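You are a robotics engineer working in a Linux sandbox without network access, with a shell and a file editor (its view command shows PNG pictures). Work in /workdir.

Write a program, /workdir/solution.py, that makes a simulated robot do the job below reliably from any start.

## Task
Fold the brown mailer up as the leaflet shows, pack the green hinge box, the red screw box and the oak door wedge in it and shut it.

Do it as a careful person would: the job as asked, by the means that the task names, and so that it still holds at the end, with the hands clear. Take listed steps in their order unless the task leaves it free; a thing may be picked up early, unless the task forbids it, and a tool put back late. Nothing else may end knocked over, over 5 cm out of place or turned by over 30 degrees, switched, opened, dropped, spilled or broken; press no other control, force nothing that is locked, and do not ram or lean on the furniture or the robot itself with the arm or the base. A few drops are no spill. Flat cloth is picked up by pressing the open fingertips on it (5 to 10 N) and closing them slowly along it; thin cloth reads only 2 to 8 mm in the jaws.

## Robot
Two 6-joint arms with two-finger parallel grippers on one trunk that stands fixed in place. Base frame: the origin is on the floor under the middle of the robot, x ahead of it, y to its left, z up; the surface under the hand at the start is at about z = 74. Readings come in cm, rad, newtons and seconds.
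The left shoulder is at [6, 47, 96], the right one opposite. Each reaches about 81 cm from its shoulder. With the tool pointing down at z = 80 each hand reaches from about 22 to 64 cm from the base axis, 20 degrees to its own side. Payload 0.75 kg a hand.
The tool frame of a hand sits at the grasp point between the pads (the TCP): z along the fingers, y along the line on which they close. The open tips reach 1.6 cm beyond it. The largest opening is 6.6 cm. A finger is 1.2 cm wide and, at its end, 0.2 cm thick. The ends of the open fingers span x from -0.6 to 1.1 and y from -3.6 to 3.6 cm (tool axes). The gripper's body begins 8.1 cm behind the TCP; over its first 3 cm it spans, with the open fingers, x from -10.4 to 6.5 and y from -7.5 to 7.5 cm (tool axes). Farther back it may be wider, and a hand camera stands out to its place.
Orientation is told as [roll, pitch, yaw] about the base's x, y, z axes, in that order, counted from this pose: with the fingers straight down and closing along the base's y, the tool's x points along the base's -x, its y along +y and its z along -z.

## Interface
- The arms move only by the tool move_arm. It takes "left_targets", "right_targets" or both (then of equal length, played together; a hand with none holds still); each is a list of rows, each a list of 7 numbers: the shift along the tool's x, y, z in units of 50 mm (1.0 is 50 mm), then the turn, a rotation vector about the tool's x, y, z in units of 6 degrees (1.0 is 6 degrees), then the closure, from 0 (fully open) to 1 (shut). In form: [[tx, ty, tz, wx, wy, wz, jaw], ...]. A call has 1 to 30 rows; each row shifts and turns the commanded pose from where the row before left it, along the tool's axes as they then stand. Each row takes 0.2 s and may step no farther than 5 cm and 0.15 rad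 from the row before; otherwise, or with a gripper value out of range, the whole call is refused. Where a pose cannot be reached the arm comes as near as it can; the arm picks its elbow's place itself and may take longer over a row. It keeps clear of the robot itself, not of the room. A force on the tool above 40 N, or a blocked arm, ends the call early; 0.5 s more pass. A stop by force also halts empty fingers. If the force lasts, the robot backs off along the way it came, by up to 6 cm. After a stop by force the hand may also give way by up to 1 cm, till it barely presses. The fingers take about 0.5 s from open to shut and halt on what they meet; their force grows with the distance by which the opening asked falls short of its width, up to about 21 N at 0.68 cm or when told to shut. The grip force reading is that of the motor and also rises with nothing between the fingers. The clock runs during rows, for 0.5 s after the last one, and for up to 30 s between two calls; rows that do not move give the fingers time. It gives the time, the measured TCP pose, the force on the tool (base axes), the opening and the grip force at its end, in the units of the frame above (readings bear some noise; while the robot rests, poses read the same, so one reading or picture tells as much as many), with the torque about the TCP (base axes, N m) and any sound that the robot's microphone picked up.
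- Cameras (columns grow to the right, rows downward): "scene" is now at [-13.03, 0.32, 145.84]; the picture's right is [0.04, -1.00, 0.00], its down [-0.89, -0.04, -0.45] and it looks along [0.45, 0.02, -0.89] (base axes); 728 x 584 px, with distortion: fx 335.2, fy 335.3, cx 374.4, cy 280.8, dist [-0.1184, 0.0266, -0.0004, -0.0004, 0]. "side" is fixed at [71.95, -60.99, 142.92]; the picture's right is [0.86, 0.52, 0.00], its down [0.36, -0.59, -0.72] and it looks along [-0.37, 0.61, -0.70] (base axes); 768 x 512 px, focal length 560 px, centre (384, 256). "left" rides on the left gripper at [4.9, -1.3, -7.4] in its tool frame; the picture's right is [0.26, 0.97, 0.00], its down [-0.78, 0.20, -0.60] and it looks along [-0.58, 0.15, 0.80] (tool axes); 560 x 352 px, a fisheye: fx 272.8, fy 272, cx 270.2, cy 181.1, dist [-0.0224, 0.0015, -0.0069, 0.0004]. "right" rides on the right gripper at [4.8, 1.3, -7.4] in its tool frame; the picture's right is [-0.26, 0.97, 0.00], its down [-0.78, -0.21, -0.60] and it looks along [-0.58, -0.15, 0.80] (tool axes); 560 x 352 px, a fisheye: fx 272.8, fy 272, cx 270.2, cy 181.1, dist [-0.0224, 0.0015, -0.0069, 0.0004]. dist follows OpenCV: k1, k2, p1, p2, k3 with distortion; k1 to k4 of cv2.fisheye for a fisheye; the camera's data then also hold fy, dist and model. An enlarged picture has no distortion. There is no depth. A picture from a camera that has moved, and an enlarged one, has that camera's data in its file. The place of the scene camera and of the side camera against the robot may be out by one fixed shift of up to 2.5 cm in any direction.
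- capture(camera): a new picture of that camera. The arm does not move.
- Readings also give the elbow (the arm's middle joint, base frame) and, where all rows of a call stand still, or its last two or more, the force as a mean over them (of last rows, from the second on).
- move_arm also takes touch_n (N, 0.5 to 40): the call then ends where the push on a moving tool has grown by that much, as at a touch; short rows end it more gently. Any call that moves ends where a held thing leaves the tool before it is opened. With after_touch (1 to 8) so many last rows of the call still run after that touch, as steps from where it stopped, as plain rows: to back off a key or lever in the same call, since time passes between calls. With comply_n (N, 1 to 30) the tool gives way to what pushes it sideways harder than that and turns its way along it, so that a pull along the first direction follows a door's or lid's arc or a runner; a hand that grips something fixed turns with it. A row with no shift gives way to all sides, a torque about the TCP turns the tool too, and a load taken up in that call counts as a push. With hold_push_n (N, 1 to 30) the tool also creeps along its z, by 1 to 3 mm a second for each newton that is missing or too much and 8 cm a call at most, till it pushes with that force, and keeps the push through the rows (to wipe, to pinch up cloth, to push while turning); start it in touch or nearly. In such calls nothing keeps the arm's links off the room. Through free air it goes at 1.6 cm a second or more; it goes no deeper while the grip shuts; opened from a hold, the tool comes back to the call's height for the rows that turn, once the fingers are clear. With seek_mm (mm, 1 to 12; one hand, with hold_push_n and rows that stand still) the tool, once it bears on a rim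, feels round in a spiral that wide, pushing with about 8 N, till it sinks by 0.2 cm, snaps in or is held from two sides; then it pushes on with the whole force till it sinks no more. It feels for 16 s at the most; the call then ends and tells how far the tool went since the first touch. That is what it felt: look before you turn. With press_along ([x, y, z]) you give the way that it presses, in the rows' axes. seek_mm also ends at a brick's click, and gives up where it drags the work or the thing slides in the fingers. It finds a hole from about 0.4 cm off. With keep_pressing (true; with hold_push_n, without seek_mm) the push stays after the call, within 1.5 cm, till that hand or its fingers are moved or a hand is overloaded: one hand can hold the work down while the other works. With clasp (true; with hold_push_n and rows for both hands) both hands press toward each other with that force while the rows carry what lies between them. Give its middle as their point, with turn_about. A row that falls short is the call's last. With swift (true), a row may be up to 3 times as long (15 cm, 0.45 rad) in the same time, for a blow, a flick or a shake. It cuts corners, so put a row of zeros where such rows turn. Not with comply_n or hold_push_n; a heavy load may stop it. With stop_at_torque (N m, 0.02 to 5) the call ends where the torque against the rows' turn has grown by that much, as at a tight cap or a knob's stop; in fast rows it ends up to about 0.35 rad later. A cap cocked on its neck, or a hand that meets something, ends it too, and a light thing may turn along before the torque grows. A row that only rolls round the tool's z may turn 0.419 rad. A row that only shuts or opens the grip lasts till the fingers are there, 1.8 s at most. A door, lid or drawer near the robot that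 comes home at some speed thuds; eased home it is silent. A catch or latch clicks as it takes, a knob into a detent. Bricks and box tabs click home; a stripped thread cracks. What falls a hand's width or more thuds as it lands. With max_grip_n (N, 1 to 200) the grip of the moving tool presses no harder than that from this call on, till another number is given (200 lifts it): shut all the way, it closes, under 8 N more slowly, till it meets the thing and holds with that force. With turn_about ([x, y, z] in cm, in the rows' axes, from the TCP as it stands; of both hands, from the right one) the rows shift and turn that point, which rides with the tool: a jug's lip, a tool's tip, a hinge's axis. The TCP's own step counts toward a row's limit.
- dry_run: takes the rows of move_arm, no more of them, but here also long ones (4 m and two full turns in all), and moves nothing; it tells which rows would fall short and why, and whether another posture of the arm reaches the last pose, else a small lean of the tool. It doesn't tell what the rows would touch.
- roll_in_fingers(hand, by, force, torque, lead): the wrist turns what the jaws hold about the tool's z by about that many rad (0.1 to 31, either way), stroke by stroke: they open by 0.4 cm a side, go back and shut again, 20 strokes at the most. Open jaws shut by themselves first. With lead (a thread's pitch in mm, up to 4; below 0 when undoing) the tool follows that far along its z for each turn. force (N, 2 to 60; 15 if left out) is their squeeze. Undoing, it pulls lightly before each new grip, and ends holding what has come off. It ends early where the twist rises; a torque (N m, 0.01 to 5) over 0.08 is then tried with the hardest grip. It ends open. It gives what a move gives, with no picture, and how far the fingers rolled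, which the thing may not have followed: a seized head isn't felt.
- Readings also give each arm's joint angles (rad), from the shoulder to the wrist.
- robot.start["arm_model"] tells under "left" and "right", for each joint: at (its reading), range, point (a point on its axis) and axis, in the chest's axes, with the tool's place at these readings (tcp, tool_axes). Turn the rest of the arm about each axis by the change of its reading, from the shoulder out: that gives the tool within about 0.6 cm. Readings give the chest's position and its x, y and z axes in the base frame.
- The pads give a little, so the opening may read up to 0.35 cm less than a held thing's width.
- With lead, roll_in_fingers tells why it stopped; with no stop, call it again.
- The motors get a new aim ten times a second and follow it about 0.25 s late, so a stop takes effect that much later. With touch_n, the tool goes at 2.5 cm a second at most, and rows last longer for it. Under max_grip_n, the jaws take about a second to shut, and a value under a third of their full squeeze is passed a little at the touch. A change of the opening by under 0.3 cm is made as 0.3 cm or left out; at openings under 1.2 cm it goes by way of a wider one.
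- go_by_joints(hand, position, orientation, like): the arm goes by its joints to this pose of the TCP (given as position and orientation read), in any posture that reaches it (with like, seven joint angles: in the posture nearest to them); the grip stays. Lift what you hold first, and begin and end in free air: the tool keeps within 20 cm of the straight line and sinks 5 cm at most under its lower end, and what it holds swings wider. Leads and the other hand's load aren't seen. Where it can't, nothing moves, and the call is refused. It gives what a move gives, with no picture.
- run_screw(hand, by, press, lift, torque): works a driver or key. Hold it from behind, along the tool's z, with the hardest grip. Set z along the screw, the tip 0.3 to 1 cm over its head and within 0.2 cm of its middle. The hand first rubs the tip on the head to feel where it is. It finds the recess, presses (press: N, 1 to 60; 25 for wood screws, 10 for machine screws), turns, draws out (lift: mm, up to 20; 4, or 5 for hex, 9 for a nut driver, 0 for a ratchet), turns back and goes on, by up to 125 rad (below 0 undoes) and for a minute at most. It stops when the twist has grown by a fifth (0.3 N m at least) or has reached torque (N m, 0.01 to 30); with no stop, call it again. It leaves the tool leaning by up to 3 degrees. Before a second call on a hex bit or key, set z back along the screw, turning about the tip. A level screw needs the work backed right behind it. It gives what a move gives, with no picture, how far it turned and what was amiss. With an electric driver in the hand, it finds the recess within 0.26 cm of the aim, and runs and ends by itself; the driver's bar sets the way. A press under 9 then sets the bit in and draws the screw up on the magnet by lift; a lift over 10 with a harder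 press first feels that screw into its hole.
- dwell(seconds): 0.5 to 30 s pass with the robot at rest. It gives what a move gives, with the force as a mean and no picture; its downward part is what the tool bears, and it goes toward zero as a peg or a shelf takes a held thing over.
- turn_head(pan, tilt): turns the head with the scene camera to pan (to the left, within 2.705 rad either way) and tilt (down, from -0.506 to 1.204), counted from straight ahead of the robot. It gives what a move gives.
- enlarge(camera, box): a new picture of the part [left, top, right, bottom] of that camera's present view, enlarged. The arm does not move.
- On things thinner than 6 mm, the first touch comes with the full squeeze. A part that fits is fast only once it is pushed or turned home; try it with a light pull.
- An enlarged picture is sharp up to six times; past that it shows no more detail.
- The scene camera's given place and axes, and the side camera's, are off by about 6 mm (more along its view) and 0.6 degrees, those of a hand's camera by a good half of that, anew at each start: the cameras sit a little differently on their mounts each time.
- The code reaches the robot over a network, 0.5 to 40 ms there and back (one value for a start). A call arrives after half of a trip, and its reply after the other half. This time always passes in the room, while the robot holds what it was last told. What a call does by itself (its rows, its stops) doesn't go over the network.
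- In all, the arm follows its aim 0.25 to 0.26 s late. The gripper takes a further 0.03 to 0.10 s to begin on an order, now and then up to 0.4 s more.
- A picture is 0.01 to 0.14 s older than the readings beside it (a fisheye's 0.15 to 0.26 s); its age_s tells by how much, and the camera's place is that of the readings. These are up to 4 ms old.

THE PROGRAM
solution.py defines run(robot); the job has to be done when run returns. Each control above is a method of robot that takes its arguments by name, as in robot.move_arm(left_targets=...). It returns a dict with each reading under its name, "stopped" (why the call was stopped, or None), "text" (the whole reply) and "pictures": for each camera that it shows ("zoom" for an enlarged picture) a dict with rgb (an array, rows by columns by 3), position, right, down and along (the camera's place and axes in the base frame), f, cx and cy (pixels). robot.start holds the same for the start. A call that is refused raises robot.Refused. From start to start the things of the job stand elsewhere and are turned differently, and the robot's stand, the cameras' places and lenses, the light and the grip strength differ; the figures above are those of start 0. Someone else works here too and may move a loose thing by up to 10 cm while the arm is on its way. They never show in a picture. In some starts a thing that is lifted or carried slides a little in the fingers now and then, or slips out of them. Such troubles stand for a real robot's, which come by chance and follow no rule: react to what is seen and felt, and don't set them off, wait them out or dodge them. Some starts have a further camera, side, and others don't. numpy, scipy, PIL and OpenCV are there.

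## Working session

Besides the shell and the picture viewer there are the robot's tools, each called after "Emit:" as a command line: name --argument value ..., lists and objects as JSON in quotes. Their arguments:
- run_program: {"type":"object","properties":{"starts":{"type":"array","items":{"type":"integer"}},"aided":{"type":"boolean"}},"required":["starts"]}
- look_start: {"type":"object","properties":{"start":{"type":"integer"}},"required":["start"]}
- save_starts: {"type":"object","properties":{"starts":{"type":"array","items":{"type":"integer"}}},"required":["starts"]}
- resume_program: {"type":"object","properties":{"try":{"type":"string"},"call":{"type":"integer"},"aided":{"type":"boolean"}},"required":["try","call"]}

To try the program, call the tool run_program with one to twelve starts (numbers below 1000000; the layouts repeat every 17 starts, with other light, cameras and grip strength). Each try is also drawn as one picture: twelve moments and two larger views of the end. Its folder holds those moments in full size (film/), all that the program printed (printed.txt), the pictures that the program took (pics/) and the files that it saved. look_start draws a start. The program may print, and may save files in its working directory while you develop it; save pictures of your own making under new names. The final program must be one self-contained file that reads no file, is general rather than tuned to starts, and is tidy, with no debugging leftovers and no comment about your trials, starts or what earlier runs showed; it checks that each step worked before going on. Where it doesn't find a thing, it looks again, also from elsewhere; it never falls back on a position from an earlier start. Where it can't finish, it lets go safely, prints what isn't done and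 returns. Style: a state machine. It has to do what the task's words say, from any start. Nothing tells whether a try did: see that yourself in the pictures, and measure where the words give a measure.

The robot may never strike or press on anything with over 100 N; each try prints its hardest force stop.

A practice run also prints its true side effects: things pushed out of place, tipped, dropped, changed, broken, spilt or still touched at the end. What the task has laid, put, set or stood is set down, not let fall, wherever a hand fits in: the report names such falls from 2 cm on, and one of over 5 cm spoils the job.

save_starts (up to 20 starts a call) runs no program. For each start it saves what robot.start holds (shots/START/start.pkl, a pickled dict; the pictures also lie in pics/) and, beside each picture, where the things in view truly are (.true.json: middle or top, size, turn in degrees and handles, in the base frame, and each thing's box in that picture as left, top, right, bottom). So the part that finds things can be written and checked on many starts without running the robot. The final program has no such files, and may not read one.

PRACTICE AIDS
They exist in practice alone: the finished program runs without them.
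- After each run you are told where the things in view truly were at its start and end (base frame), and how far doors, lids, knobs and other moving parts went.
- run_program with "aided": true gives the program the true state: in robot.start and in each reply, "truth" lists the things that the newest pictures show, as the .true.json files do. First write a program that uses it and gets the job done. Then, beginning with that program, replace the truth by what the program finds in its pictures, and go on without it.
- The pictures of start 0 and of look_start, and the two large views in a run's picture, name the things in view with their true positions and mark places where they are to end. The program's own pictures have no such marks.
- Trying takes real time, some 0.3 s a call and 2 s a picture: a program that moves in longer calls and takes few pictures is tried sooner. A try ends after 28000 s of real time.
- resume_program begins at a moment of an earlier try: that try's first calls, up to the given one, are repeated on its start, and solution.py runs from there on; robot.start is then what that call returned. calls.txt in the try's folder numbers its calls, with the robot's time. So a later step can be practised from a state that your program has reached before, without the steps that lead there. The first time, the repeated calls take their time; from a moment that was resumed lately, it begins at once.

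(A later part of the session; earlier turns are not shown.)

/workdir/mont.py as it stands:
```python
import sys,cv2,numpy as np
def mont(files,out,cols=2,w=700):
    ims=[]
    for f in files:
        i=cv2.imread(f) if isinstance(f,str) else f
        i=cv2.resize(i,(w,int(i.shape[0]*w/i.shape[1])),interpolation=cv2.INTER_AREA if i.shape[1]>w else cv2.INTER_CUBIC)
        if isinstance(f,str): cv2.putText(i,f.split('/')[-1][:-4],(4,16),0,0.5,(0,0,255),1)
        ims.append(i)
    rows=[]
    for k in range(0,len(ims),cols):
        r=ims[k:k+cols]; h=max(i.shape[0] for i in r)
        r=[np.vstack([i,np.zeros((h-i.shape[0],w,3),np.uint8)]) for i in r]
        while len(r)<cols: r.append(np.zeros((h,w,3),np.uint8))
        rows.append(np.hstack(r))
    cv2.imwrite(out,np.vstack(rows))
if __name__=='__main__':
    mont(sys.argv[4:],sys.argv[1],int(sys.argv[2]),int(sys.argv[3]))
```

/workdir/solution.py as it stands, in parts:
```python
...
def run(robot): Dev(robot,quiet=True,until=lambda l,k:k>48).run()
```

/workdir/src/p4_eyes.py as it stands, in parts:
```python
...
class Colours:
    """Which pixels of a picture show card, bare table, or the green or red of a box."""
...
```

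```bash
cd /workdir; sed -n 300,570p src/p9_job.py
```

```text
            tip = strip_point(wall, roll, along)
            gap = np.clip((FLOOR_X + CARD / 2 + play - tip[0]) / sin(pitch), 0, WIDE) if wall > 85 else WIDE
            return Spot(tip, astride(pitch, lean), gap, UPPER, vec(-inward, 0, -downward))

        rows = ramp([(0, 34, 15, 3, 35, 0, 3, 0, 0), (4, 60, 22, 3, 35, 0, 3, 1.5, -0.5),
                     (8, 86, 40, 3, 35, 0, 1.5, 2.5, 1.5), (11, 88, 70, 2.8, 50, 0, 0.4, 2, 4),
                     (14, 88, 95, 2.7, 70, -3, 0, 0, 6), (17, 88, 115, 2.9, 81, -18, 0, 0, 6),
                     (20, 88, 135, 3.4, 84, -24, -0.1, 0, 5), (23, 89, 157, 4.1, 88, -25, -0.2, 0, 2),
                     (26, 90, 180, 3.9, 90, -25, -0.55, 0, -2)], 1)
        self.approach(both(Spot(vec(21, 0, 8), astride(35), 5, UPPER)))
        self.move(both([at(*row) for row in rows]), 0.8, 0.06)
        self.seat_tabs()
        back = [at(*row[:6], 1, 0, 0) for row in rows[:13:-2]]
        self.move(both(back + [back[-1].moved(4, 0, 5)]))
        self.expect({f"{hand} {panel}": 90 for hand in HANDS for panel in ("outer wall", "wall top", "inner wall")})

    def seat_tabs(self):
        """Pinch the sides till the tabs are over their slots, then stroke the inner walls down."""
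        self.move(both([SIDE_PINCH.pushing(0, 0, 2)] * 6))
        loose = SIDE_PINCH.opened(0.8)
        self.move(both([loose] * 3))
        self.move(both([loose.moved(0, 0, -0.4).pushing(0, 0, -6), loose.moved(0, 0, -0.9).pushing(0, 0, -8)]), 0.3)
        self.move(both([SIDE_PINCH.moved(0, 0, -0.9).opened(2)] * 4))

    def pinch_sides(self):
        """Seat the tabs of inner walls that stand but have not clicked."""
        self.approach(both(SIDE_PINCH.opened(3.5).backed(6.5)))
        self.move(both([SIDE_PINCH.opened(3.5)]))
        self.seat_tabs()
        self.move(both([SIDE_PINCH.opened(3.5), SIDE_PINCH.opened(3.5).backed(7)]))

    def press_ridge(self, hand):
        """Press the top of a side down till the tabs of its inner wall sit in their slots."""
        top = Spot(vec(8.85, -2.2, 6.65), aim(180, 88), 2)
        self.approach({hand: top.moved(0, 0, 2.5)})
        for force in (8, 18):
            self.move({hand: [top, top.pushing(0, 0, -force)]}, 0.7)
        self.move({hand: [top, top.moved(0, 0, 2.5)]})

    # Packing

    def find_items(self):
        self.stand_aside()
        view = TopView(self.sight.scene(), self.mailer)
        found = {item: view.find(item, view.x < self.room.leaflet_x) for item in ITEMS if item not in self.packed}
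        self.items = {item: place for item, place in found.items() if place}

    def grasp_way(self, hand, place, gap):
        """The way point that takes a thing lying at a place by its long sides."""
        arm, options = self.arms[hand], []
        for lean, turn in itertools.product((0, 8, -8, 15, -15), (0, 180)):
            tip = vec(0.13 * cos(turn), 0, max(0.45, 0.15 + gap / 2 * sin(abs(lean))))
            way = place.way(Spot(tip, about_x(lean) @ aim(turn, 106), gap))
            q = arm.posture(way)
            if q is not None:
                room = deck_distance(arm_points(arm, q - arm.offset, gap))
                options.append((-min(room, 1), abs(lean), abs(q[5] - SIGN[hand]), way))
        if not options:
            raise Trouble(f"the {hand} hand cannot reach {np.round(place.origin)}")
        return min(options, key=lambda option: option[:3])[3]

    def pick(self, item):
        """Take a thing off the table; gives the hand and the way point at which it was taken."""
        if item not in self.items:
            raise Trouble(f"the {item.name} is not to be seen")
        place, gap = self.items[item], min(FULL_GAP, item.size[1] + 2.4)
        hand = LEFT if place.y > 0 else RIGHT
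        for _ in range(3):
            way = self.grasp_way(hand, place, gap)
            self.room.travel({hand: way._replace(p=way.p + 6 * UP, gap=FULL_GAP)})
            self.body.dwell(0.5)
            view = TopView(self.sight.hand(hand), self.mailer)
            before, place = place, view.find(item, np.hypot(view.x - place.x, view.y - place.y) < 17)
            if place is None:
                raise Trouble(f"the {item.name} is not under the hand")
            if np.linalg.norm(place.origin - before.origin) < 1.5 and abs(wrap(place.yaw - before.yaw, 180)) < 15:
                break
        way = self.grasp_way(hand, place, gap)
        self.room.travel({hand: way._replace(p=way.p + 3.5 * UP)})
        self.body.move({hand: [way]}, 1.2)
        self.body.grip(hand, 0)
        if not LEAST_WIDTH < self.arms[hand].width < item.size[1] + 0.5:
            raise Trouble(f"the jaws missed the {item.name}")
        return hand, way._replace(gap=0)

    def set_down(self, hand, way, above):
        """Lower what a hand holds from above a way point till it rests on something, and let go."""
        arm, up = self.arms[hand], unit(above)
        for height in (2.4, 1.5, 0.7, 0.1):
            goal = way._replace(p=way.p + height * up)
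            self.body.move({hand: [goal]}, 1.2)
            if arm.width < LEAST_WIDTH:
                raise Trouble("the thing has slipped out")
            if (arm.pose()[0] - goal.p) @ up > 0.55:
                break
        gap = min(FULL_GAP, arm.width + 0.8)
        self.body.grip(hand, gap)
        self.body.move({hand: [way._replace(p=way.p + above, gap=gap)]}, 1.5)

    def carry(self, item, deliver):
        """Pick a thing up and deliver it; where that fails, it is put back."""
        hand, start = self.pick(item)
        try:
            self.body.move({hand: [start._replace(p=start.p + 3 * UP)]})
            deliver(hand)
        except Trouble:
            if self.arms[hand].width > LEAST_WIDTH and self.arms[hand].gap == 0:
                self.room.travel({hand: start._replace(p=start.p + 3 * UP)})
                self.set_down(hand, start, 5 * UP)
            raise

    def set_aside(self, item):
        """Put a thing that lies where the hands have to work further out."""
        def deliver(hand):
            end = self.grasp_way(hand, goal, 0)
            self.room.travel({hand: end._replace(p=end.p + 3 * UP)})
            self.set_down(hand, end, 5 * UP)

        place = self.items[item]
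        taken = [other.origin for name, other in self.items.items() if name != item]
        spots = [Place(x, y * np.sign(place.y), 0) for y in (42, 47, 52) for x in range(int(self.work_place.x) - 8, 54, 2)]
        goal = min(spots, key=lambda spot: np.linalg.norm(spot.origin - place.origin) + 10 * sum(
            max(0, 11 - np.linalg.norm(spot.origin - other)) for other in taken))
        self.carry(item, deliver)
        self.find_items()

    def pack(self, item):
        """Lay a thing on the floor of the box."""
        def deliver(hand):
            x = item.slot * SIGN[hand]
            tilt = -12 * np.sign(x) * (abs(x) > 2)
            down = Spot(vec(x, 0.4, CARD + 0.45 + self.arms[hand].width / 2 * sin(abs(tilt))), about_y(tilt) @ aim(-90, 106))
            above = down.moved(*about_y(tilt) @ UP * 9)
            way = self.mailer.way(self.spot(hand).at_height(above.tip[2]), hand)
            self.body.move({hand: [way]})
            self.approach({hand: above})
            way = self.mailer.way(down, hand)
            self.set_down(hand, way, self.mailer.way(above, hand).p - way.p)

        self.find_items()
        self.carry(item, deliver)
        self.packed.append(item)

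    # The lid

    def fold_wings(self):
        """Fold both wings square and carry the lid down by them till they are inside the box."""
        def at(lid, wing, gap=0, out=0):
            tip, turn = on_panel("right lid wing", lid_folds(lid, wing), WING_X + 2.8, LID_Y + 7.2, out)
            return Spot(tip, turn @ aim(258, 0, 90), gap)

        lid = self.mailer.lid_angle()
        wings = {hand: self.mailer.folds[f"{hand} lid wing"] for hand in HANDS}
        self.approach({hand: at(lid, wings[hand], 4).backed(5) for hand in HANDS})
        self.move({hand: [at(lid, wings[hand], 4)] for hand in HANDS}, 1.2)
        self.pinch(*HANDS)
        self.move({hand: [at(lid, wing) for wing in np.linspace(wings[hand], 92, 8)]
                   + [at(angle, 92) for angle in np.linspace(lid, 122, 6)] for hand in HANDS}, 1.0, 0.08)
        self.room.mailer = self.mailer.moved_to(Place(36.5, -1, SQUARE))
        self.move(both([at(angle, 91) for angle in (122, 130, 138, 143, 148)]), 1.0, 0.08)
        self.body.dwell(5)
        self.move(both([at(137, 89)]))
        self.move(both([at(137, 89, 2.2)] * 3))
        self.move(both([at(137, 89, 2.2).backed(4.5), at(135, 80, 2.2, 4).backed(7)]), 1.5)
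        self.expect(lid_folds(128, 87))

    def hold_ridge(self, ready):
        """Hold the box by the top of its right side, the left hand standing ready."""
        top = Spot(vec(8.85, 2.4, 6.7), aim(180, 70), 3.5)
        self.approach({RIGHT: top.moved(2.7, 0, 1.3), LEFT: ready})
        self.move({RIGHT: [top.moved(0, 0, 0.9), top, top.pushing(-0.6, 0, -5), top.pushing(-1.7, 0, -14)]}, 0.7)
        if self.spot(RIGHT, measured=True).tip[2] < 6:
            raise Trouble("the hand slid off the side of the box")
        self.glance()

    def leave_ridge(self):
        spot = self.spot(RIGHT)
        self.move({RIGHT: [spot.moved(0.3, 0, 0), spot.moved(1.2, 0, 1.3), spot.moved(7, 0, 3.3)]})

    def crease_tuck_flap(self):
        """Pinch the tuck flap from the side and turn it past square."""
        def at(tuck, gap=0):
            tip, turn = on_panel("tuck flap", lid_folds(lid, tuck=tuck), 6.4, TUCK_Y + 3.1)
            return Spot(tip, turn @ aim(180, 0, -90), gap)

        lid, tuck = self.mailer.lid_angle(), self.mailer.folds["tuck flap"]
        self.hold_ridge(at(tuck, 6).backed(6))
        self.move({LEFT: [at(tuck, 6)]}, 2.0)
        self.pinch(LEFT)
        self.move({LEFT: [at(angle) for angle in np.linspace(tuck, 102, 11)]})
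        self.body.dwell(5)
        self.move({LEFT: [at(angle) for angle in (90, 75, 60, 48)]}, 1.5, 0.14)
        self.body.grip(LEFT, 2.5)
        self.move({LEFT: [at(48, 2.5).backed(9)]}, 2.0)
        self.leave_ridge()
        self.expect({"tuck flap": 47})

    def tuck_in(self):
        """Bend the tuck flap under with the lower finger and bring the lid down with the upper one."""
        def at(lid, tuck, pitch, play, force=0, downward=0, under=0.15):
            tip, flap = on_panel("tuck flap", lid_folds(lid, tuck=tuck), 1, TUCK_Y + 3.3, under)
            top, turn = on_panel("lid", lid_folds(lid), 1, TUCK_Y, 0.15)
            axes = aim(90, pitch, -90)
            gap = abs((top - tip) @ turn[:, 2] / (axes[:, 1] @ turn[:, 2]))
            return Spot(tip, axes, min(WIDE, gap + play), -UP, force * flap[:, 2] + downward * turn[:, 2])

        lid, tuck = self.mailer.lid_angle(), self.mailer.folds["tuck flap"]
        self.hold_ridge(at(lid, tuck, 52, 2, under=2.2))
        self.move({LEFT: [at(lid, tuck, 54, 2, under=0.5)]})
        rows = [(lid + 2, tuck + 5, 56, 2, 1), (max(lid + 2, 134), 62, 57, 1.8, 2), (max(lid, 136), 74, 56, 1.5, 2.5),
                (138, 85, 55, 1.2, 3), (140, 98, 55, 0.6, 3.5), (141, 106, 55, 0.1, 4), (141, 114, 54, -0.1, 4, 1),
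                (146, 114, 50, -0.1, 4, 2), (151, 114, 46, -0.1, 4, 2), (155, 113, 43, -0.1, 4, 2),
                (159, 112, 40, -0.1, 4, 2)]
        self.move({LEFT: [at(*row) for row in rows]}, 0.6)
        self.body.dwell(1)
        self.move({LEFT: [at(159, 112, 40, 0).backed(distance) for distance in (0, 6)]})
        self.leave_ridge()
        self.expect({"lid": 66, "tuck flap": 104})

    def press_lid(self):
        def at(lid, force=0, under=0.15):
            tip, _ = on_panel("lid", lid_folds(lid), 1, LID_Y + 9.3, under)
            return Spot(tip, aim(90, 65, -90), push=-force * UP)

        lid = min(self.mailer.lid_angle(), 170)
        self.hold_ridge(at(lid, under=2.5))
        self.move({LEFT: [at(*row) for row in ramp([(lid, 0), (174, 4), (183, 7)], 5)]}, 0.6)
        self.leave_ridge()
        self.body.dwell(6)
        self.move({LEFT: [at(180), at(180, under=4)]}, 0.7)
        self.expect(lid_folds(180, 89, 88))

    # Running

    def back_off(self):
        """Let go and draw both hands back the way they point."""
        for hand, arm in self.arms.items():
            p, R = arm.pose()
            gap = min(FULL_GAP, arm.width + 2) if arm.width > arm.gap + 0.08 else arm.gap
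            try:
                self.body.move({hand: [Way(p, R, gap, NO_PUSH)] * 3})
                self.body.move({hand: [Way(p - 6 * R[:, 2] + UP, R, gap, NO_PUSH)]})
            except Trouble as trouble:
                print(f"While backing off: {trouble}")

    def attempt(self, action, *arguments):
        """Do a step and tell whether it went through; if not, the hands let go."""
        try:
            action(*arguments)
            return True
        except Trouble as trouble:
            print(f"{action.__name__}: {trouble}")
            self.back_off()
            return False

    def step(self, *state):
        """Do a state's step and look at what came of it; tells whether the mailer was seen."""
        self.attempt(*state)
        return self.sight.arm_errors is None or any(self.attempt(self.inspect) for _ in range(4))

    def run(self):
        while state := self.next_state():
            name = state[0].__name__, *state[1:]
            self.tries[name] += 1
            if self.tries[name] > 5 or not self.step(*state):
                print("Not done:", name)
                break
        self.attempt(self.stand_aside)
```

```bash
cd /workdir; nproc; free -g | head -2; cat ob.py; cat lg.py; ls runs | tail -30 | tr '\n' ' '; ls runs/*/obs_*.pkl | wc -l; python3 lg.py 073_start8
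```

```text
2
               total        used        free      shared  buff/cache   available
Mem:               3           0           3           0           0           3
"""Show recorded pictures: python3 ob.py out.png cols width run/obs_file:cam ..."""
from harness import *
import glob,subprocess
fs=[]
for k,a in enumerate(sys.argv[4:]):
    r,step,cam=a.split(':')
    for f in sorted(glob.glob(f'runs/{r}/obs_{int(step):02d}_*.pkl'))[::-1]:
        d=pickle.load(open(f,'rb'))
        if cam in d['cams']: open(f'v/_ob{k}.png','wb').write(d['cams'][cam][0]['rgb'].tobytes()); cv2.imwrite(f'v/_ob{k}.png',cv2.imread(f'v/_ob{k}.png')[...,::-1]); fs.append(f'v/_ob{k}.png'); break
subprocess.run(['python3','mont.py',*sys.argv[1:4],*fs])
"""Compact view of logs: only what changed. python3 lg.py 073_start1 ..."""
import sys,re
for r in sys.argv[1:]:
    print('==',r); last={}; lastpos=''
    for l in open(f'runs/{r}/log.txt'):
        l=l.rstrip(); m=re.match(r'(\[\d+\]) @(\d+) (.*) t\d+: (.*?)\|\[(.*?), (.*?), (.*?)\] (\S+) t(\d+)',l)
        if not m:
            if 'left the tool' in l or l.startswith('  item') and 'None' not in l and max(abs(float(v)) for v in re.findall(r'-?\d+\.\d*',l)[:2])<0.35: continue
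            print(l[:150]); continue
        now={k:int(v) for k,v in re.findall(r'(\w+)[=~](-?\d+)',m[4])}
        ch=[f'{k}{now.get(k,90 if last.get(k,0)>40 or k[-1]=="E" else 0)}' for k in sorted(set(now)|set(last)) if k not in now or abs(now[k]-last.get(k,0))>2]
        last={k:(now[k] if abs(now[k]-last.get(k,0))>2 else last.get(k,0)) for k in now}
        print(m[1][1:-1],'@'+m[2],m[3].split(' box')[0].split(' door')[0].strip(),*ch,f'|{m[5]},{m[6]},{m[8]}',f'TILT{m[9]}' if int(m[9])>2 else '')
056_start6 057_start6 058_start6 059_start6 060_start6 061_start1 061_start13 061_start16 061_start3 061_start6 061_start8 062_start3 062_start6 063_start1 064_start1 065_start3 065_start6 066_start6 067_start6 068_start6 069_start6 070_start6 071_start6 072_start6 073_start1 073_start10 073_start13 073_start15 073_start16 073_start8 779
== 073_start8
0 @0 survey |30.6,-17.4,-56 
  cal [-0.51  0.28  0.03] [ 0.9  0.1  0.2 -3.2  1.2  2. ] [-0.9 -0.3  0.4  2.4  1.4 -1.4]
1 @4 calibrate |30.6,-17.4,-56 
2 @89 set_aside green hinge |30.6,-17.4,-56 
3 @110 place_blank |32.7,-1.9,-84 
4 @123 place_blank |33.1,-0.9,-87 
5 @136 lift_wing lW17 |33.3,-0.7,-87 
6 @152 raise_lid B48 |33.1,-0.3,-85 
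7 @174 slide_blank |39.4,0.0,-87 
8 @186 fold_back_wall B84 lBE-14 lid-22 rBE-17 |39.3,0.2,-86 
9 @205 lift_front_wall F22 |40.5,0.6,-91 
10 @221 fold_front_wall F87 lFE-13 rFE-24 |41.1,0.7,-93 
11 @237 fold_ear right front rFE90 |41.2,0.7,-93 
12 @253 fold_ear right back rBE92 |41.3,0.5,-93 
13 @269 fold_ear left front lFE88 |41.4,0.6,-93 
14 @285 fold_ear left back lBE90 |41.3,0.6,-93 
15 @301 curl_side left lI5 lT8 |41.3,0.6,-93 
16 @317 raise_side left lO37 |41.3,0.6,-93 
17 @333 curl_side right rT8 |41.4,0.7,-92 
18 @349 raise_side right rO39 |41.5,0.6,-92 
square_walls: the left hand cannot reach [52.  7. 83.]
19 @365 square_walls B88 lid-6 |41.1,1.0,-89 
20 @382 roll_sides lFE90 lI100 lO0 lT80 rBE90 rI103 rO0 rT76 |41.8,1.0,-89 
   * 399 heard click, click
21 @396 press_ridge left lI90 lT90 |41.8,1.1,-89 
   * 409 heard click, click
22 @406 press_ridge right rI90 rT88 |41.8,1.1,-89 
23 @416 pack green hinge |41.8,0.7,-90 
24 @440 pack oak lT88 |41.9,0.7,-90 
25 @464 pack red screw |41.9,0.7,-90 
26 @488 fold_wings lW88 lid30 rW88 |36.9,-1.5,-91 
crease_tuck_flap: the jaws hold no card
27 @504 crease_tuck_flap lid35 |38.1,-1.0,-97 
28 @519 crease_tuck_flap B91 F90 TK41 lid39 |38.4,-1.0,-98 
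29 @536 tuck_in TK102 lid71 |38.4,-0.8,-98 
30 @550 press_lid TK88 lid92 rT90 |38.5,-0.8,-98 
```

```bash
cd /workdir; python3 ob.py v/a.png 3 620 073_start8:10:scene 073_start8:10:left 073_start8:10:right 073_start8:13:scene 073_start8:13:left 073_start8:13:right 073_start8:20:scene 073_start8:20:left 073_start8:20:right; python3 ob.py v/b.png 3 620 073_start8:26:scene 073_start8:26:left 073_start8:26:right 073_start8:29:scene 073_start8:29:left 073_start8:29:right 073_start8:30:scene 073_start8:30:left 073_start8:30:right
```

```text
(no output)
```

View /workdir/v/a.png

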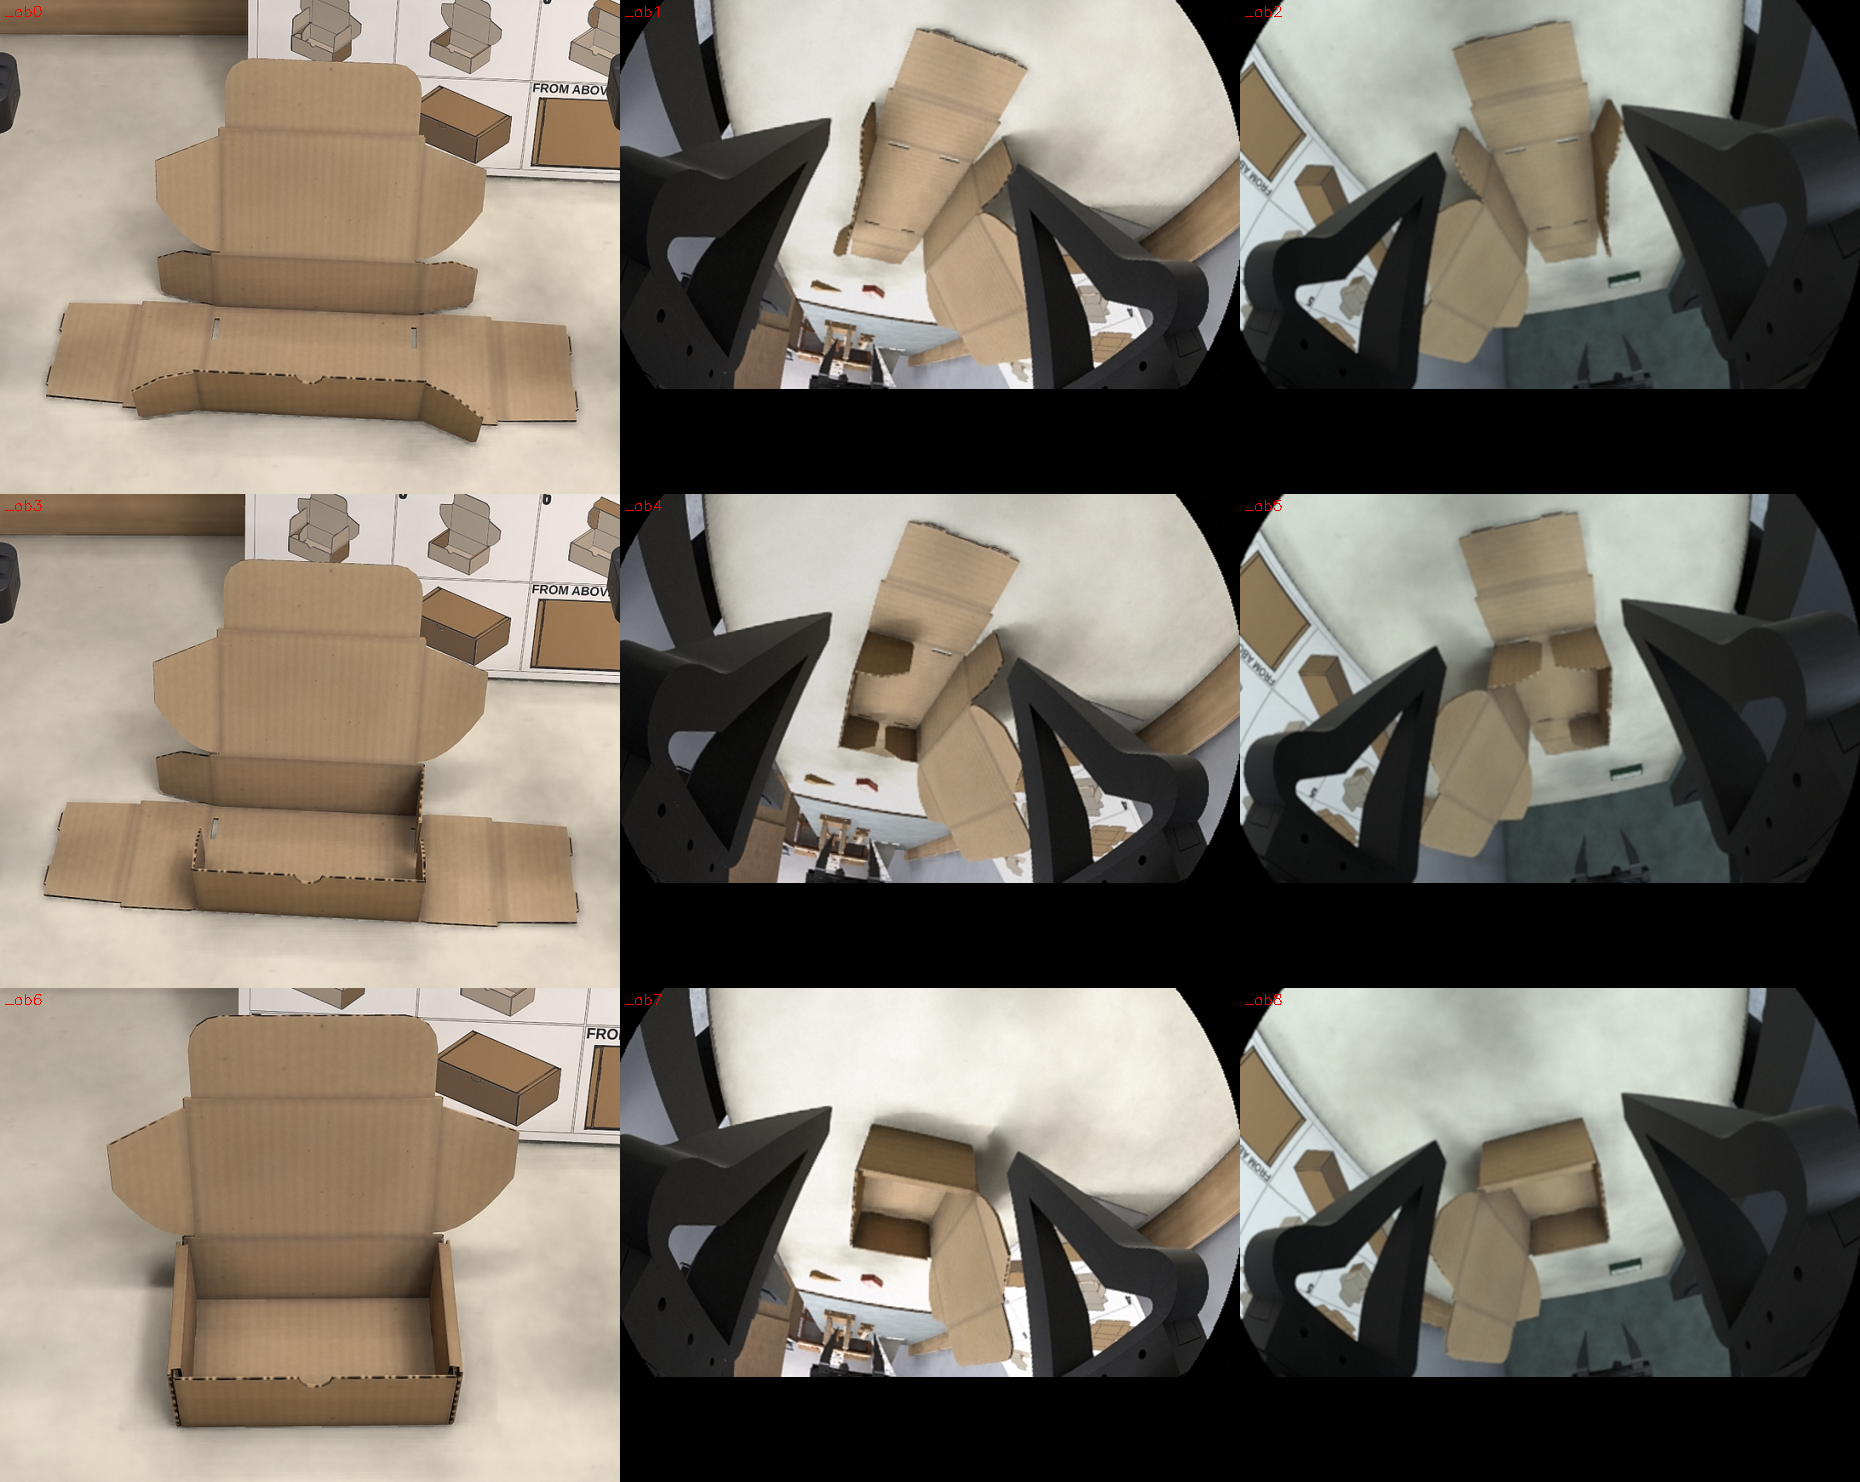

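View /workdir/v/b.png

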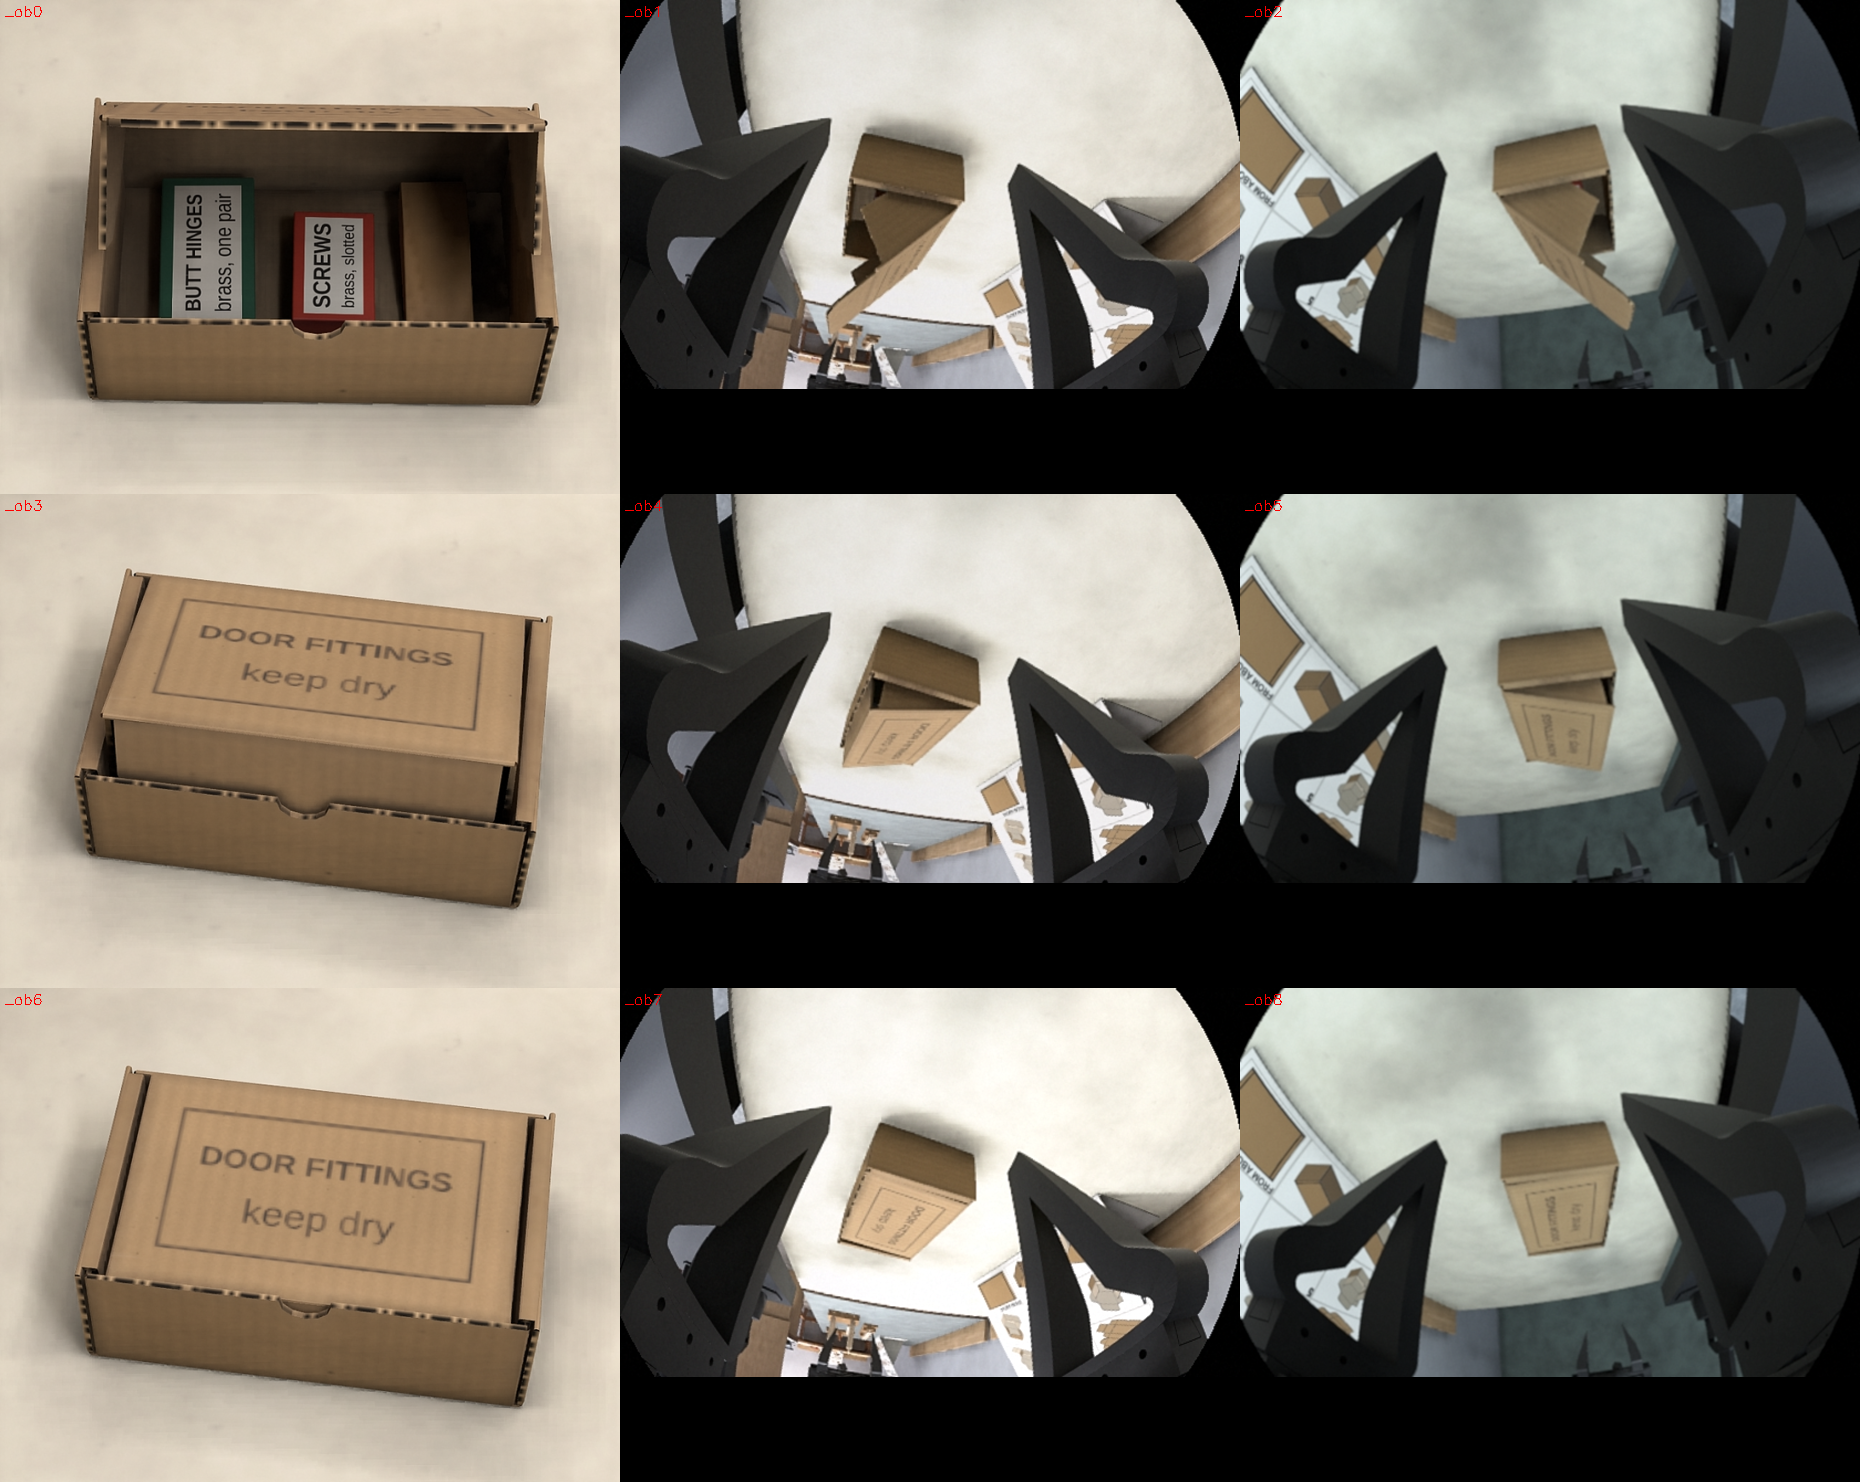

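```bash
cd /workdir; cat harness.py; cat edit.py; cat t6.py | head -30; python3 - <<'E'
from harness import *
import glob,collections
c=collections.Counter()
for f in sorted(glob.glob('runs/*/obs_*.pkl')):
    d=pickle.load(open(f,'rb')); c[f.split('/')[1],d['kind']]+=1
print(c)
d=pickle.load(open(sorted(glob.glob('runs/073_start8/obs_10_*'))[-1],'rb'))
for k,(p,pl,ax) in d['cams'].items(): print(k,{a:(b if a!='rgb' else cv2.imdecode(b,1).shape) for a,b in p.items() if a in('rgb','f','cx','cy')})
print(d['seen'])
E
```

```text
"""Development harness: loads src/p*.py into one namespace, counts calls, checkpoints, dry runs."""
import glob,pickle,sys,types,os,copy
import numpy as np
S=types.ModuleType('S'); sys.modules['S']=S
for f in sorted(glob.glob('/workdir/src/p*.py')): exec(compile(open(f).read(),f,'exec'),S.__dict__)
globals().update({k:v for k,v in S.__dict__.items() if not k.startswith('__')})
np.set_printoptions(precision=2,suppress=True,linewidth=200)
OFF6={'left':np.radians([1.52,1.15,-1.28,-4.35,0.06,1.9]),'right':np.radians([0.51,-1.16,1.42,0.95,-3.31,1.96])}
SH={'left ':'l','right ':'r','outer wall':'O','inner wall':'I','wall top':'T','front ear':'FE','back ear':'BE','lid wing':'W','front wall':'F','back wall':'B','tuck flap':'TK'}
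def short(n):
    for a,c in SH.items(): n=n.replace(a,c)
    return n
class Spy:
    """Wraps the robot: counts calls, keeps the truth."""
    def __init__(s,robot,n=0):
        s.r=robot; s.start=robot.start; s.n=n; s.truth={}; s.Refused=getattr(robot,'Refused',Exception); s.log=[]; s.upd(robot.start)
    def upd(s,r):
        s.last=r
        if 't' in r: s.t=r['t']
        for t in r.get('truth') or []: s.truth[t['name'].replace('brown mailer ','')]=t
        s.seen={t['name'].replace('brown mailer ','') for t in r.get('truth') or []}
    def __getattr__(s,k):
        f=getattr(s.r,k)
        def g(**kw):
            r=f(**kw); s.n+=1; s.upd(r)
            for key in r:
                if 'sound' in key or 'hear' in key or 'reach' in key: print('   *',s.n,key,r[key])
            if 0 and any(w in r.get('text','').lower() for w in ('click','sound','thud','heard')): print('   * TEXT',[l for l in r['text'].split('\n') if any(w in l.lower() for w in ('click','sound','thud','heard'))])
            if r.get('stopped'): print('   *',s.n,r['stopped'][:90])
            return r
        return g
    def mailer(s):
        m=s.truth['brown mailer']; b=s.truth.get('back wall')
        yaw=m['yaw']
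        ax=[t['axis'] for k,t in s.truth.items() if k in s.seen and k in('back wall','lid','tuck flap')]
        if ax: yaw=np.degrees(np.arctan2(ax[0][1],ax[0][0]))
        return Mailer(m['centre'][0],m['centre'][1],yaw,{k:t['now'] for k,t in s.truth.items() if 'now' in t})
    def ang(s):
        a=' '.join(f"{short(k)}{'=' if k in s.seen else '~'}{t['now']:.0f}" for k,t in sorted(s.truth.items(),key=lambda x:short(x[0])) if 'now' in t and abs(t['now'])>1.5 and not (abs(t['now']-90)<1.5 and short(k)[0] in 'lr' and short(k)[1:]!='W' and 'lid'!=k))
        m=s.truth.get('brown mailer')
        return a+(f" |{m['centre']} {m['yaw']:.0f} t{m['tilt']}" if m else '')
# ---- clearance model
def boxpts(x,y,z,n=3):
    return np.array([(a,b,c) for a in np.linspace(*x,n) for b in np.linspace(*y,n if y[1]-y[0]<8 else 9) for c in np.linspace(*z,n)])
def grip_pts(hand,gap):
    out={}; f=[]
    zs=np.linspace(1.6,-7,13)
    for z in zs:
        xl=np.interp(-z,[-1.6,5.2,7],[-0.5,-2.7,-2]); xh=np.interp(-z,[-1.6,3.5,5,7],[0.5,1.55,2.75,1.8])
        yo=np.interp(-z,[-1.6,3.4,5.5],[0.15,2.3,2.55]); yi=np.interp(-z,[-1.6,6.5],[0,0.65])
        f+=[(x,s*(y+gap/2),z) for x in (xl,xh) for y in (yi,yo) for s in (1,-1)]
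    f=np.array(f); out['tip']=f[f[:,2]>0]; out['finger']=f[f[:,2]<=0]
    out['rail']=boxpts((-1.8,1.8),(-7.5,7.5),(-9.8,-7))
    s=SIGN[hand]; out['cube']=boxpts((3.8,6.1),(1.3*s-1.2,1.3*s+1.2),(-8.7,-6.7))
    out['d405']=np.vstack([boxpts((-10.4,-6),(-2.1,2.1),(-13.7,-9.2)),boxpts((-6,-2),(-1.5,1.5),(-13,-10.5))])
    out['motor']=np.vstack([boxpts((-2.2,2.8),(-3,3),(-15,-9.8)),boxpts((-2.5,3.7),(-3,3),(-22,-15),6)])
    return out
def arm_pts(arm,q,gap):
    p,R,Jm,P=arm.chain(q); out={k:v@R.T+p for k,v in grip_pts(arm.name,gap).items()}
    ring=boxpts((-2.2,2.2),(-2.2,2.2),(-2.2,2.2),2)
    out['forearm']=np.vstack([ring+P[2]+(P[4]-P[2])*t for t in np.linspace(0,1,10)])
    return out
def poly_dist(P,turn,shift,outline):
    L=(P-shift)@turn; c=outline[:,:2].astype(np.float32)
    a=c[None]; b=np.roll(c,-1,0)[None]; x=L[:,None,:2]; d=b-a
    t=np.clip(((x-a)*d).sum(2)/(d*d).sum(2),0,1); e=np.linalg.norm(x-a-t[...,None]*d,axis=2).min(1)
    cr=((a[...,1]>x[...,1])!=(b[...,1]>x[...,1]))&(x[...,0]<d[...,0]*(x[...,1]-a[...,1])/(d[...,1]+1e-12)+a[...,0])
    e[cr.sum(1)%2==1]=0
    return np.hypot(e,L[:,2]-0.15)-0.15
def clear(arms,qs,gaps,M=None,foot=62,ignore=()):
    from scipy.spatial import cKDTree
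    res={}; pts={h:arm_pts(arms[h],qs[h],gaps[h]) for h in qs}
    for h in pts:
        for k,P in pts[h].items():
            n=h[0]+'.'+k
            if k not in('tip','finger'): res[n,'table']=P[:,2].min()-74
            dx,dz=P[:,0]-17.5,P[:,2]-83
            res[n,'deck']=np.where((dx>0)&(dz>0),np.hypot(dx,dz),np.maximum(dx,dz)).min()
            res[n,'leaflet']=np.maximum((foot-P[:,0])*cos(30)+(P[:,2]-74)*sin(30),P[:,1]-14).min()
            if M is not None:
                for name,(t,s) in M.frames().items():
                    if k in('tip',) or any(i in name for i in ignore): continue
                    if abs(t[2,2])>0.999 and abs(s[2]-74)<0.05: continue
                    res[n,short(name)]=poly_dist(P,t,s,PANELS[name].outline).min()
    if len(pts)==2:
        T=cKDTree(np.vstack(list(pts['right'].values())))
        for k,P in pts['left'].items(): res['l.'+k,'right arm']=T.query(P)[0].min()-0.5
    return res
def report(res,lim=1.2):
    return ' '.join(f'{a}/{b}={v:.1f}' for (a,b),v in sorted(res.items(),key=lambda x:x[1]) if v<lim)
def start_of(n): return pickle.load(open(f'/workdir/shots/{n}/start.pkl','rb'))
def arms_of(n=6): s=start_of(n); return {h:Arm(h,s) for h in HANDS}
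def probe(M,ways,lim=1.2,foot=62,ignore=(),arms=arms_of(),tag=''):
    qs={h:arms[h].posture(w) for h,w in ways.items()}
    if any(q is None for q in qs.values()): print(tag,'NO POSTURE',qs); return
    print(tag,*[f'{h[0]}{q}' for h,q in qs.items()],report(clear(arms,qs,{h:w.gap for h,w in ways.items()},M,foot,ignore),lim))
def _mailer(s):
    m=s.truth['brown mailer']; yaw=m['yaw']
    ys=[np.degrees(np.arctan2(t['axis'][1],t['axis'][0])) for k,t in s.truth.items() if k in s.seen and k in('back wall','lid','tuck flap')]
    pv={k:np.array(t['pivot']) for k,t in s.truth.items() if k in s.seen and k.endswith('outer wall')}
    if len(pv)==2: d=pv['right outer wall']-pv['left outer wall']; ys.append(np.degrees(np.arctan2(d[1],d[0])))
    yaw+=np.clip(np.mean([wrap(y-yaw) for y in ys]+[0]),-0.5,0.5)
    return Mailer(m['centre'][0],m['centre'][1],yaw,{k:t['now'] for k,t in s.truth.items() if 'now' in t})
Spy.mailer=_mailer
def sub(f,a,b):
    f=f if '/' in f or f.endswith('.py') else [p for p in __import__('glob').glob(f'/workdir/src/{f}*.py')][0]
    s=open(f).read(); assert s.count(a)==1,(f,a,s.count(a)); open(f,'w').write(s.replace(a,b))
from harness import *

import json,cv2
def truth(n):
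    seen={}
    for f in sorted(glob.glob(f'/workdir/shots/{n}/pics/*.true.json')):
        d=json.load(open(f))
        for t in (d if isinstance(d,list) else d.get('things',d)): seen[t['name']]=t
    return seen
if __name__=='__main__':
  for n in range(17):
    s=start_of(n); T=truth(n); out=f'{n:2d} '
    for cam in ('scene','left','right'):
        c=s['pictures'][cam]; im=cv2.GaussianBlur(c['rgb'].astype(np.float32),(0,0),0.8)+3
        br=im.mean(2); top=br>np.percentile(br,88); white=np.median(im[top],0)
        L=np.log(im/white); w=L[...,0]-L[...,2]; g=L[...,0]-L[...,1]
        card=(w>0.22)&(g<0.45)&(g>0)&(L.mean(2)>-1.2)
        out+=f'| {white.astype(int)} card w{np.percentile(w[card],[10,50,90]) if card.any() else 0} g{np.median(g[card]):.2f} l{np.median(L.mean(2)[card]):.2f}'
    print(out)
Counter({('073_start15', 'track'): 56, ('073_start1', 'track'): 46, ('073_start8', 'track'): 46, ('073_start16', 'track'): 45, ('073_start13', 'track'): 44, ('073_start15', 'inspect'): 40, ('073_start13', 'inspect'): 37, ('065_start3', 'track'): 36, ('073_start1', 'inspect'): 33, ('065_start6', 'track'): 31, ('073_start16', 'inspect'): 30, ('073_start8', 'inspect'): 30, ('066_start6', 'track'): 29, ('067_start6', 'track'): 28, ('065_start3', 'inspect'): 25, ('069_start6', 'track'): 24, ('065_start6', 'inspect'): 20, ('066_start6', 'inspect'): 16, ('067_start6', 'inspect'): 16, ('069_start6', 'inspect'): 14, ('062_start6', 'inspect'): 13, ('072_start6', 'track'): 13, ('062_start6', 'track'): 12, ('072_start6', 'inspect'): 10, ('062_start3', 'inspect'): 8, ('062_start3', 'item'): 7, ('071_start6', 'track'): 6, ('071_start6', 'inspect'): 6, ('073_start13', 'item'): 6, ('073_start15', 'item'): 6, ('073_start16', 'item'): 5, ('068_start6', 'track'): 4, ('073_start8', 'item'):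 4, ('065_start3', 'item'): 3, ('065_start6', 'item'): 3, ('070_start6', 'track'): 3, ('071_start6', 'item'): 3, ('072_start6', 'item'): 3, ('073_start1', 'item'): 3, ('062_start6', 'item'): 2, ('068_start6', 'inspect'): 2, ('070_start6', 'inspect'): 2, ('062_start3', 'whole'): 1, ('062_start6', 'whole'): 1, ('065_start3', 'whole'): 1, ('065_start6', 'whole'): 1, ('073_start1', 'whole'): 1, ('073_start13', 'whole'): 1, ('073_start15', 'whole'): 1, ('073_start16', 'whole'): 1, ('073_start8', 'whole'): 1})
left {'f': 272.8, 'cx': 270.2, 'cy': 181.1, 'rgb': (352, 560, 3)}
right {'f': 272.8, 'cx': 270.2, 'cy': 181.1, 'rgb': (352, 560, 3)}
scene {'f': 1188.5, 'cx': 370.7, 'cy': 425.5, 'rgb': (581, 728, 3)}
{'left front ear', 'red screw box', 'right lid wing', 'green hinge box', 'left lid wing', 'right outer wall', 'right front ear', 'left inner wall', 'inside', 'brown mailer', 'right inner wall', 'left outer wall', 'oak door wedge', 'right back ear', 'left wall top', 'right wall top'}
```

```bash
cd /workdir; ls runs/073_start10 runs/073_start10/pics | head -40; cat > cv.py <<'E'
"""Colour classes of pictures: python3 cv.py out.png cols width files..."""
from harness import *
import subprocess
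fs=[]
for k,f in enumerate(sys.argv[4:]):
    rgb=cv2.imread(f)[...,::-1]; c=Colours(rgb); o=(rgb*0.5).astype(np.uint8)
    o[c.card]+=np.uint8((120,60,0)); o[c.table]+=np.uint8((0,0,120))
    cv2.imwrite(f'v/_cv{k}.png',np.hstack([rgb,o])[...,::-1]); fs.append(f'v/_cv{k}.png')
subprocess.run(['python3','mont.py',*sys.argv[1:4],*fs])
E
f=$(ls runs/073_start10/pics/*.png | head -2); python3 cv.py v/a.png 1 1200 $f
```

```text
runs/073_start10:
calls.txt
ck_00.pkl
ck_01.pkl
ck_02.pkl
ck_03.pkl
ck_04.pkl
film
film.png
log.txt
moves.txt
out.txt
pics
printed.txt
solution.py

runs/073_start10/pics:
000_left.json
000_left.png
000_right.json
000_right.png
000_scene.json
000_scene.png
000_side.json
000_side.png
003_scene.json
003_scene.png
004_zoom.json
004_zoom.png
012_scene.json
012_scene.png
013_zoom.json
013_zoom.png
021_scene.json
021_scene.png
022_zoom.json
022_zoom.png
030_scene.json
030_scene.png
031_zoom.json
```

View /workdir/v/a.png

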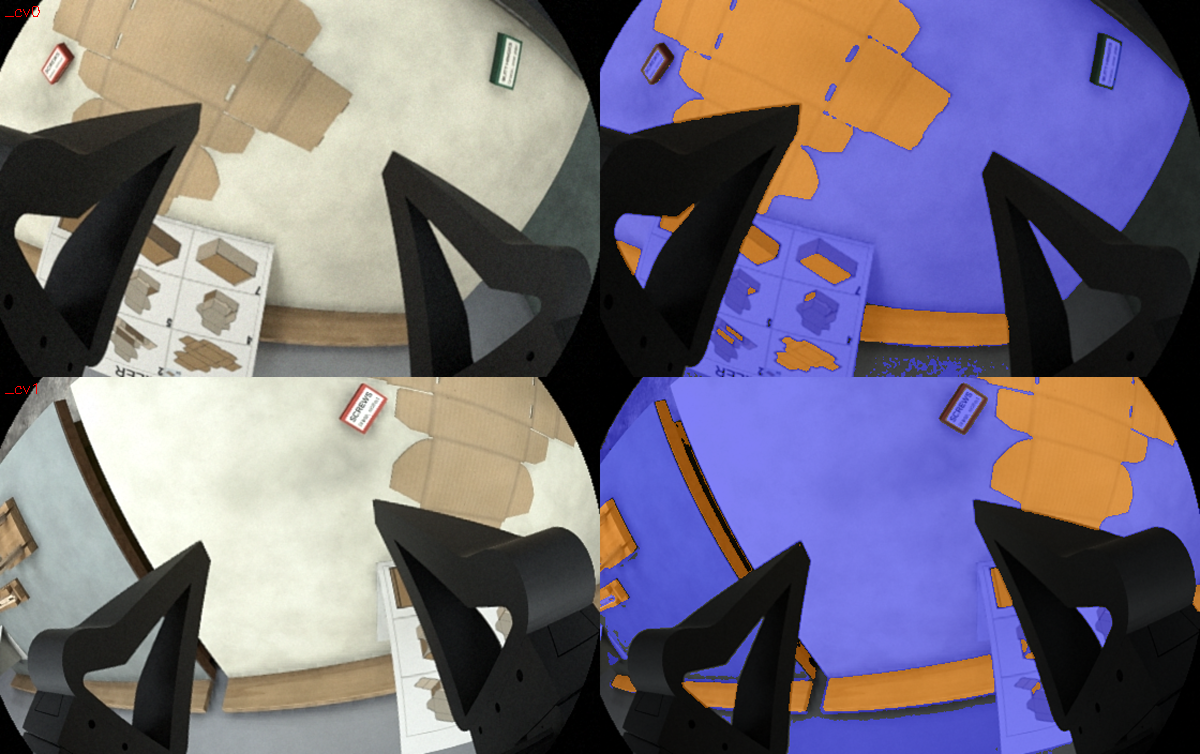

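```bash
cd /workdir; python3 cv.py v/a.png 1 1000 runs/073_start10/pics/003_scene.png runs/073_start10/pics/004_zoom.png
```

```text
(no output)
```

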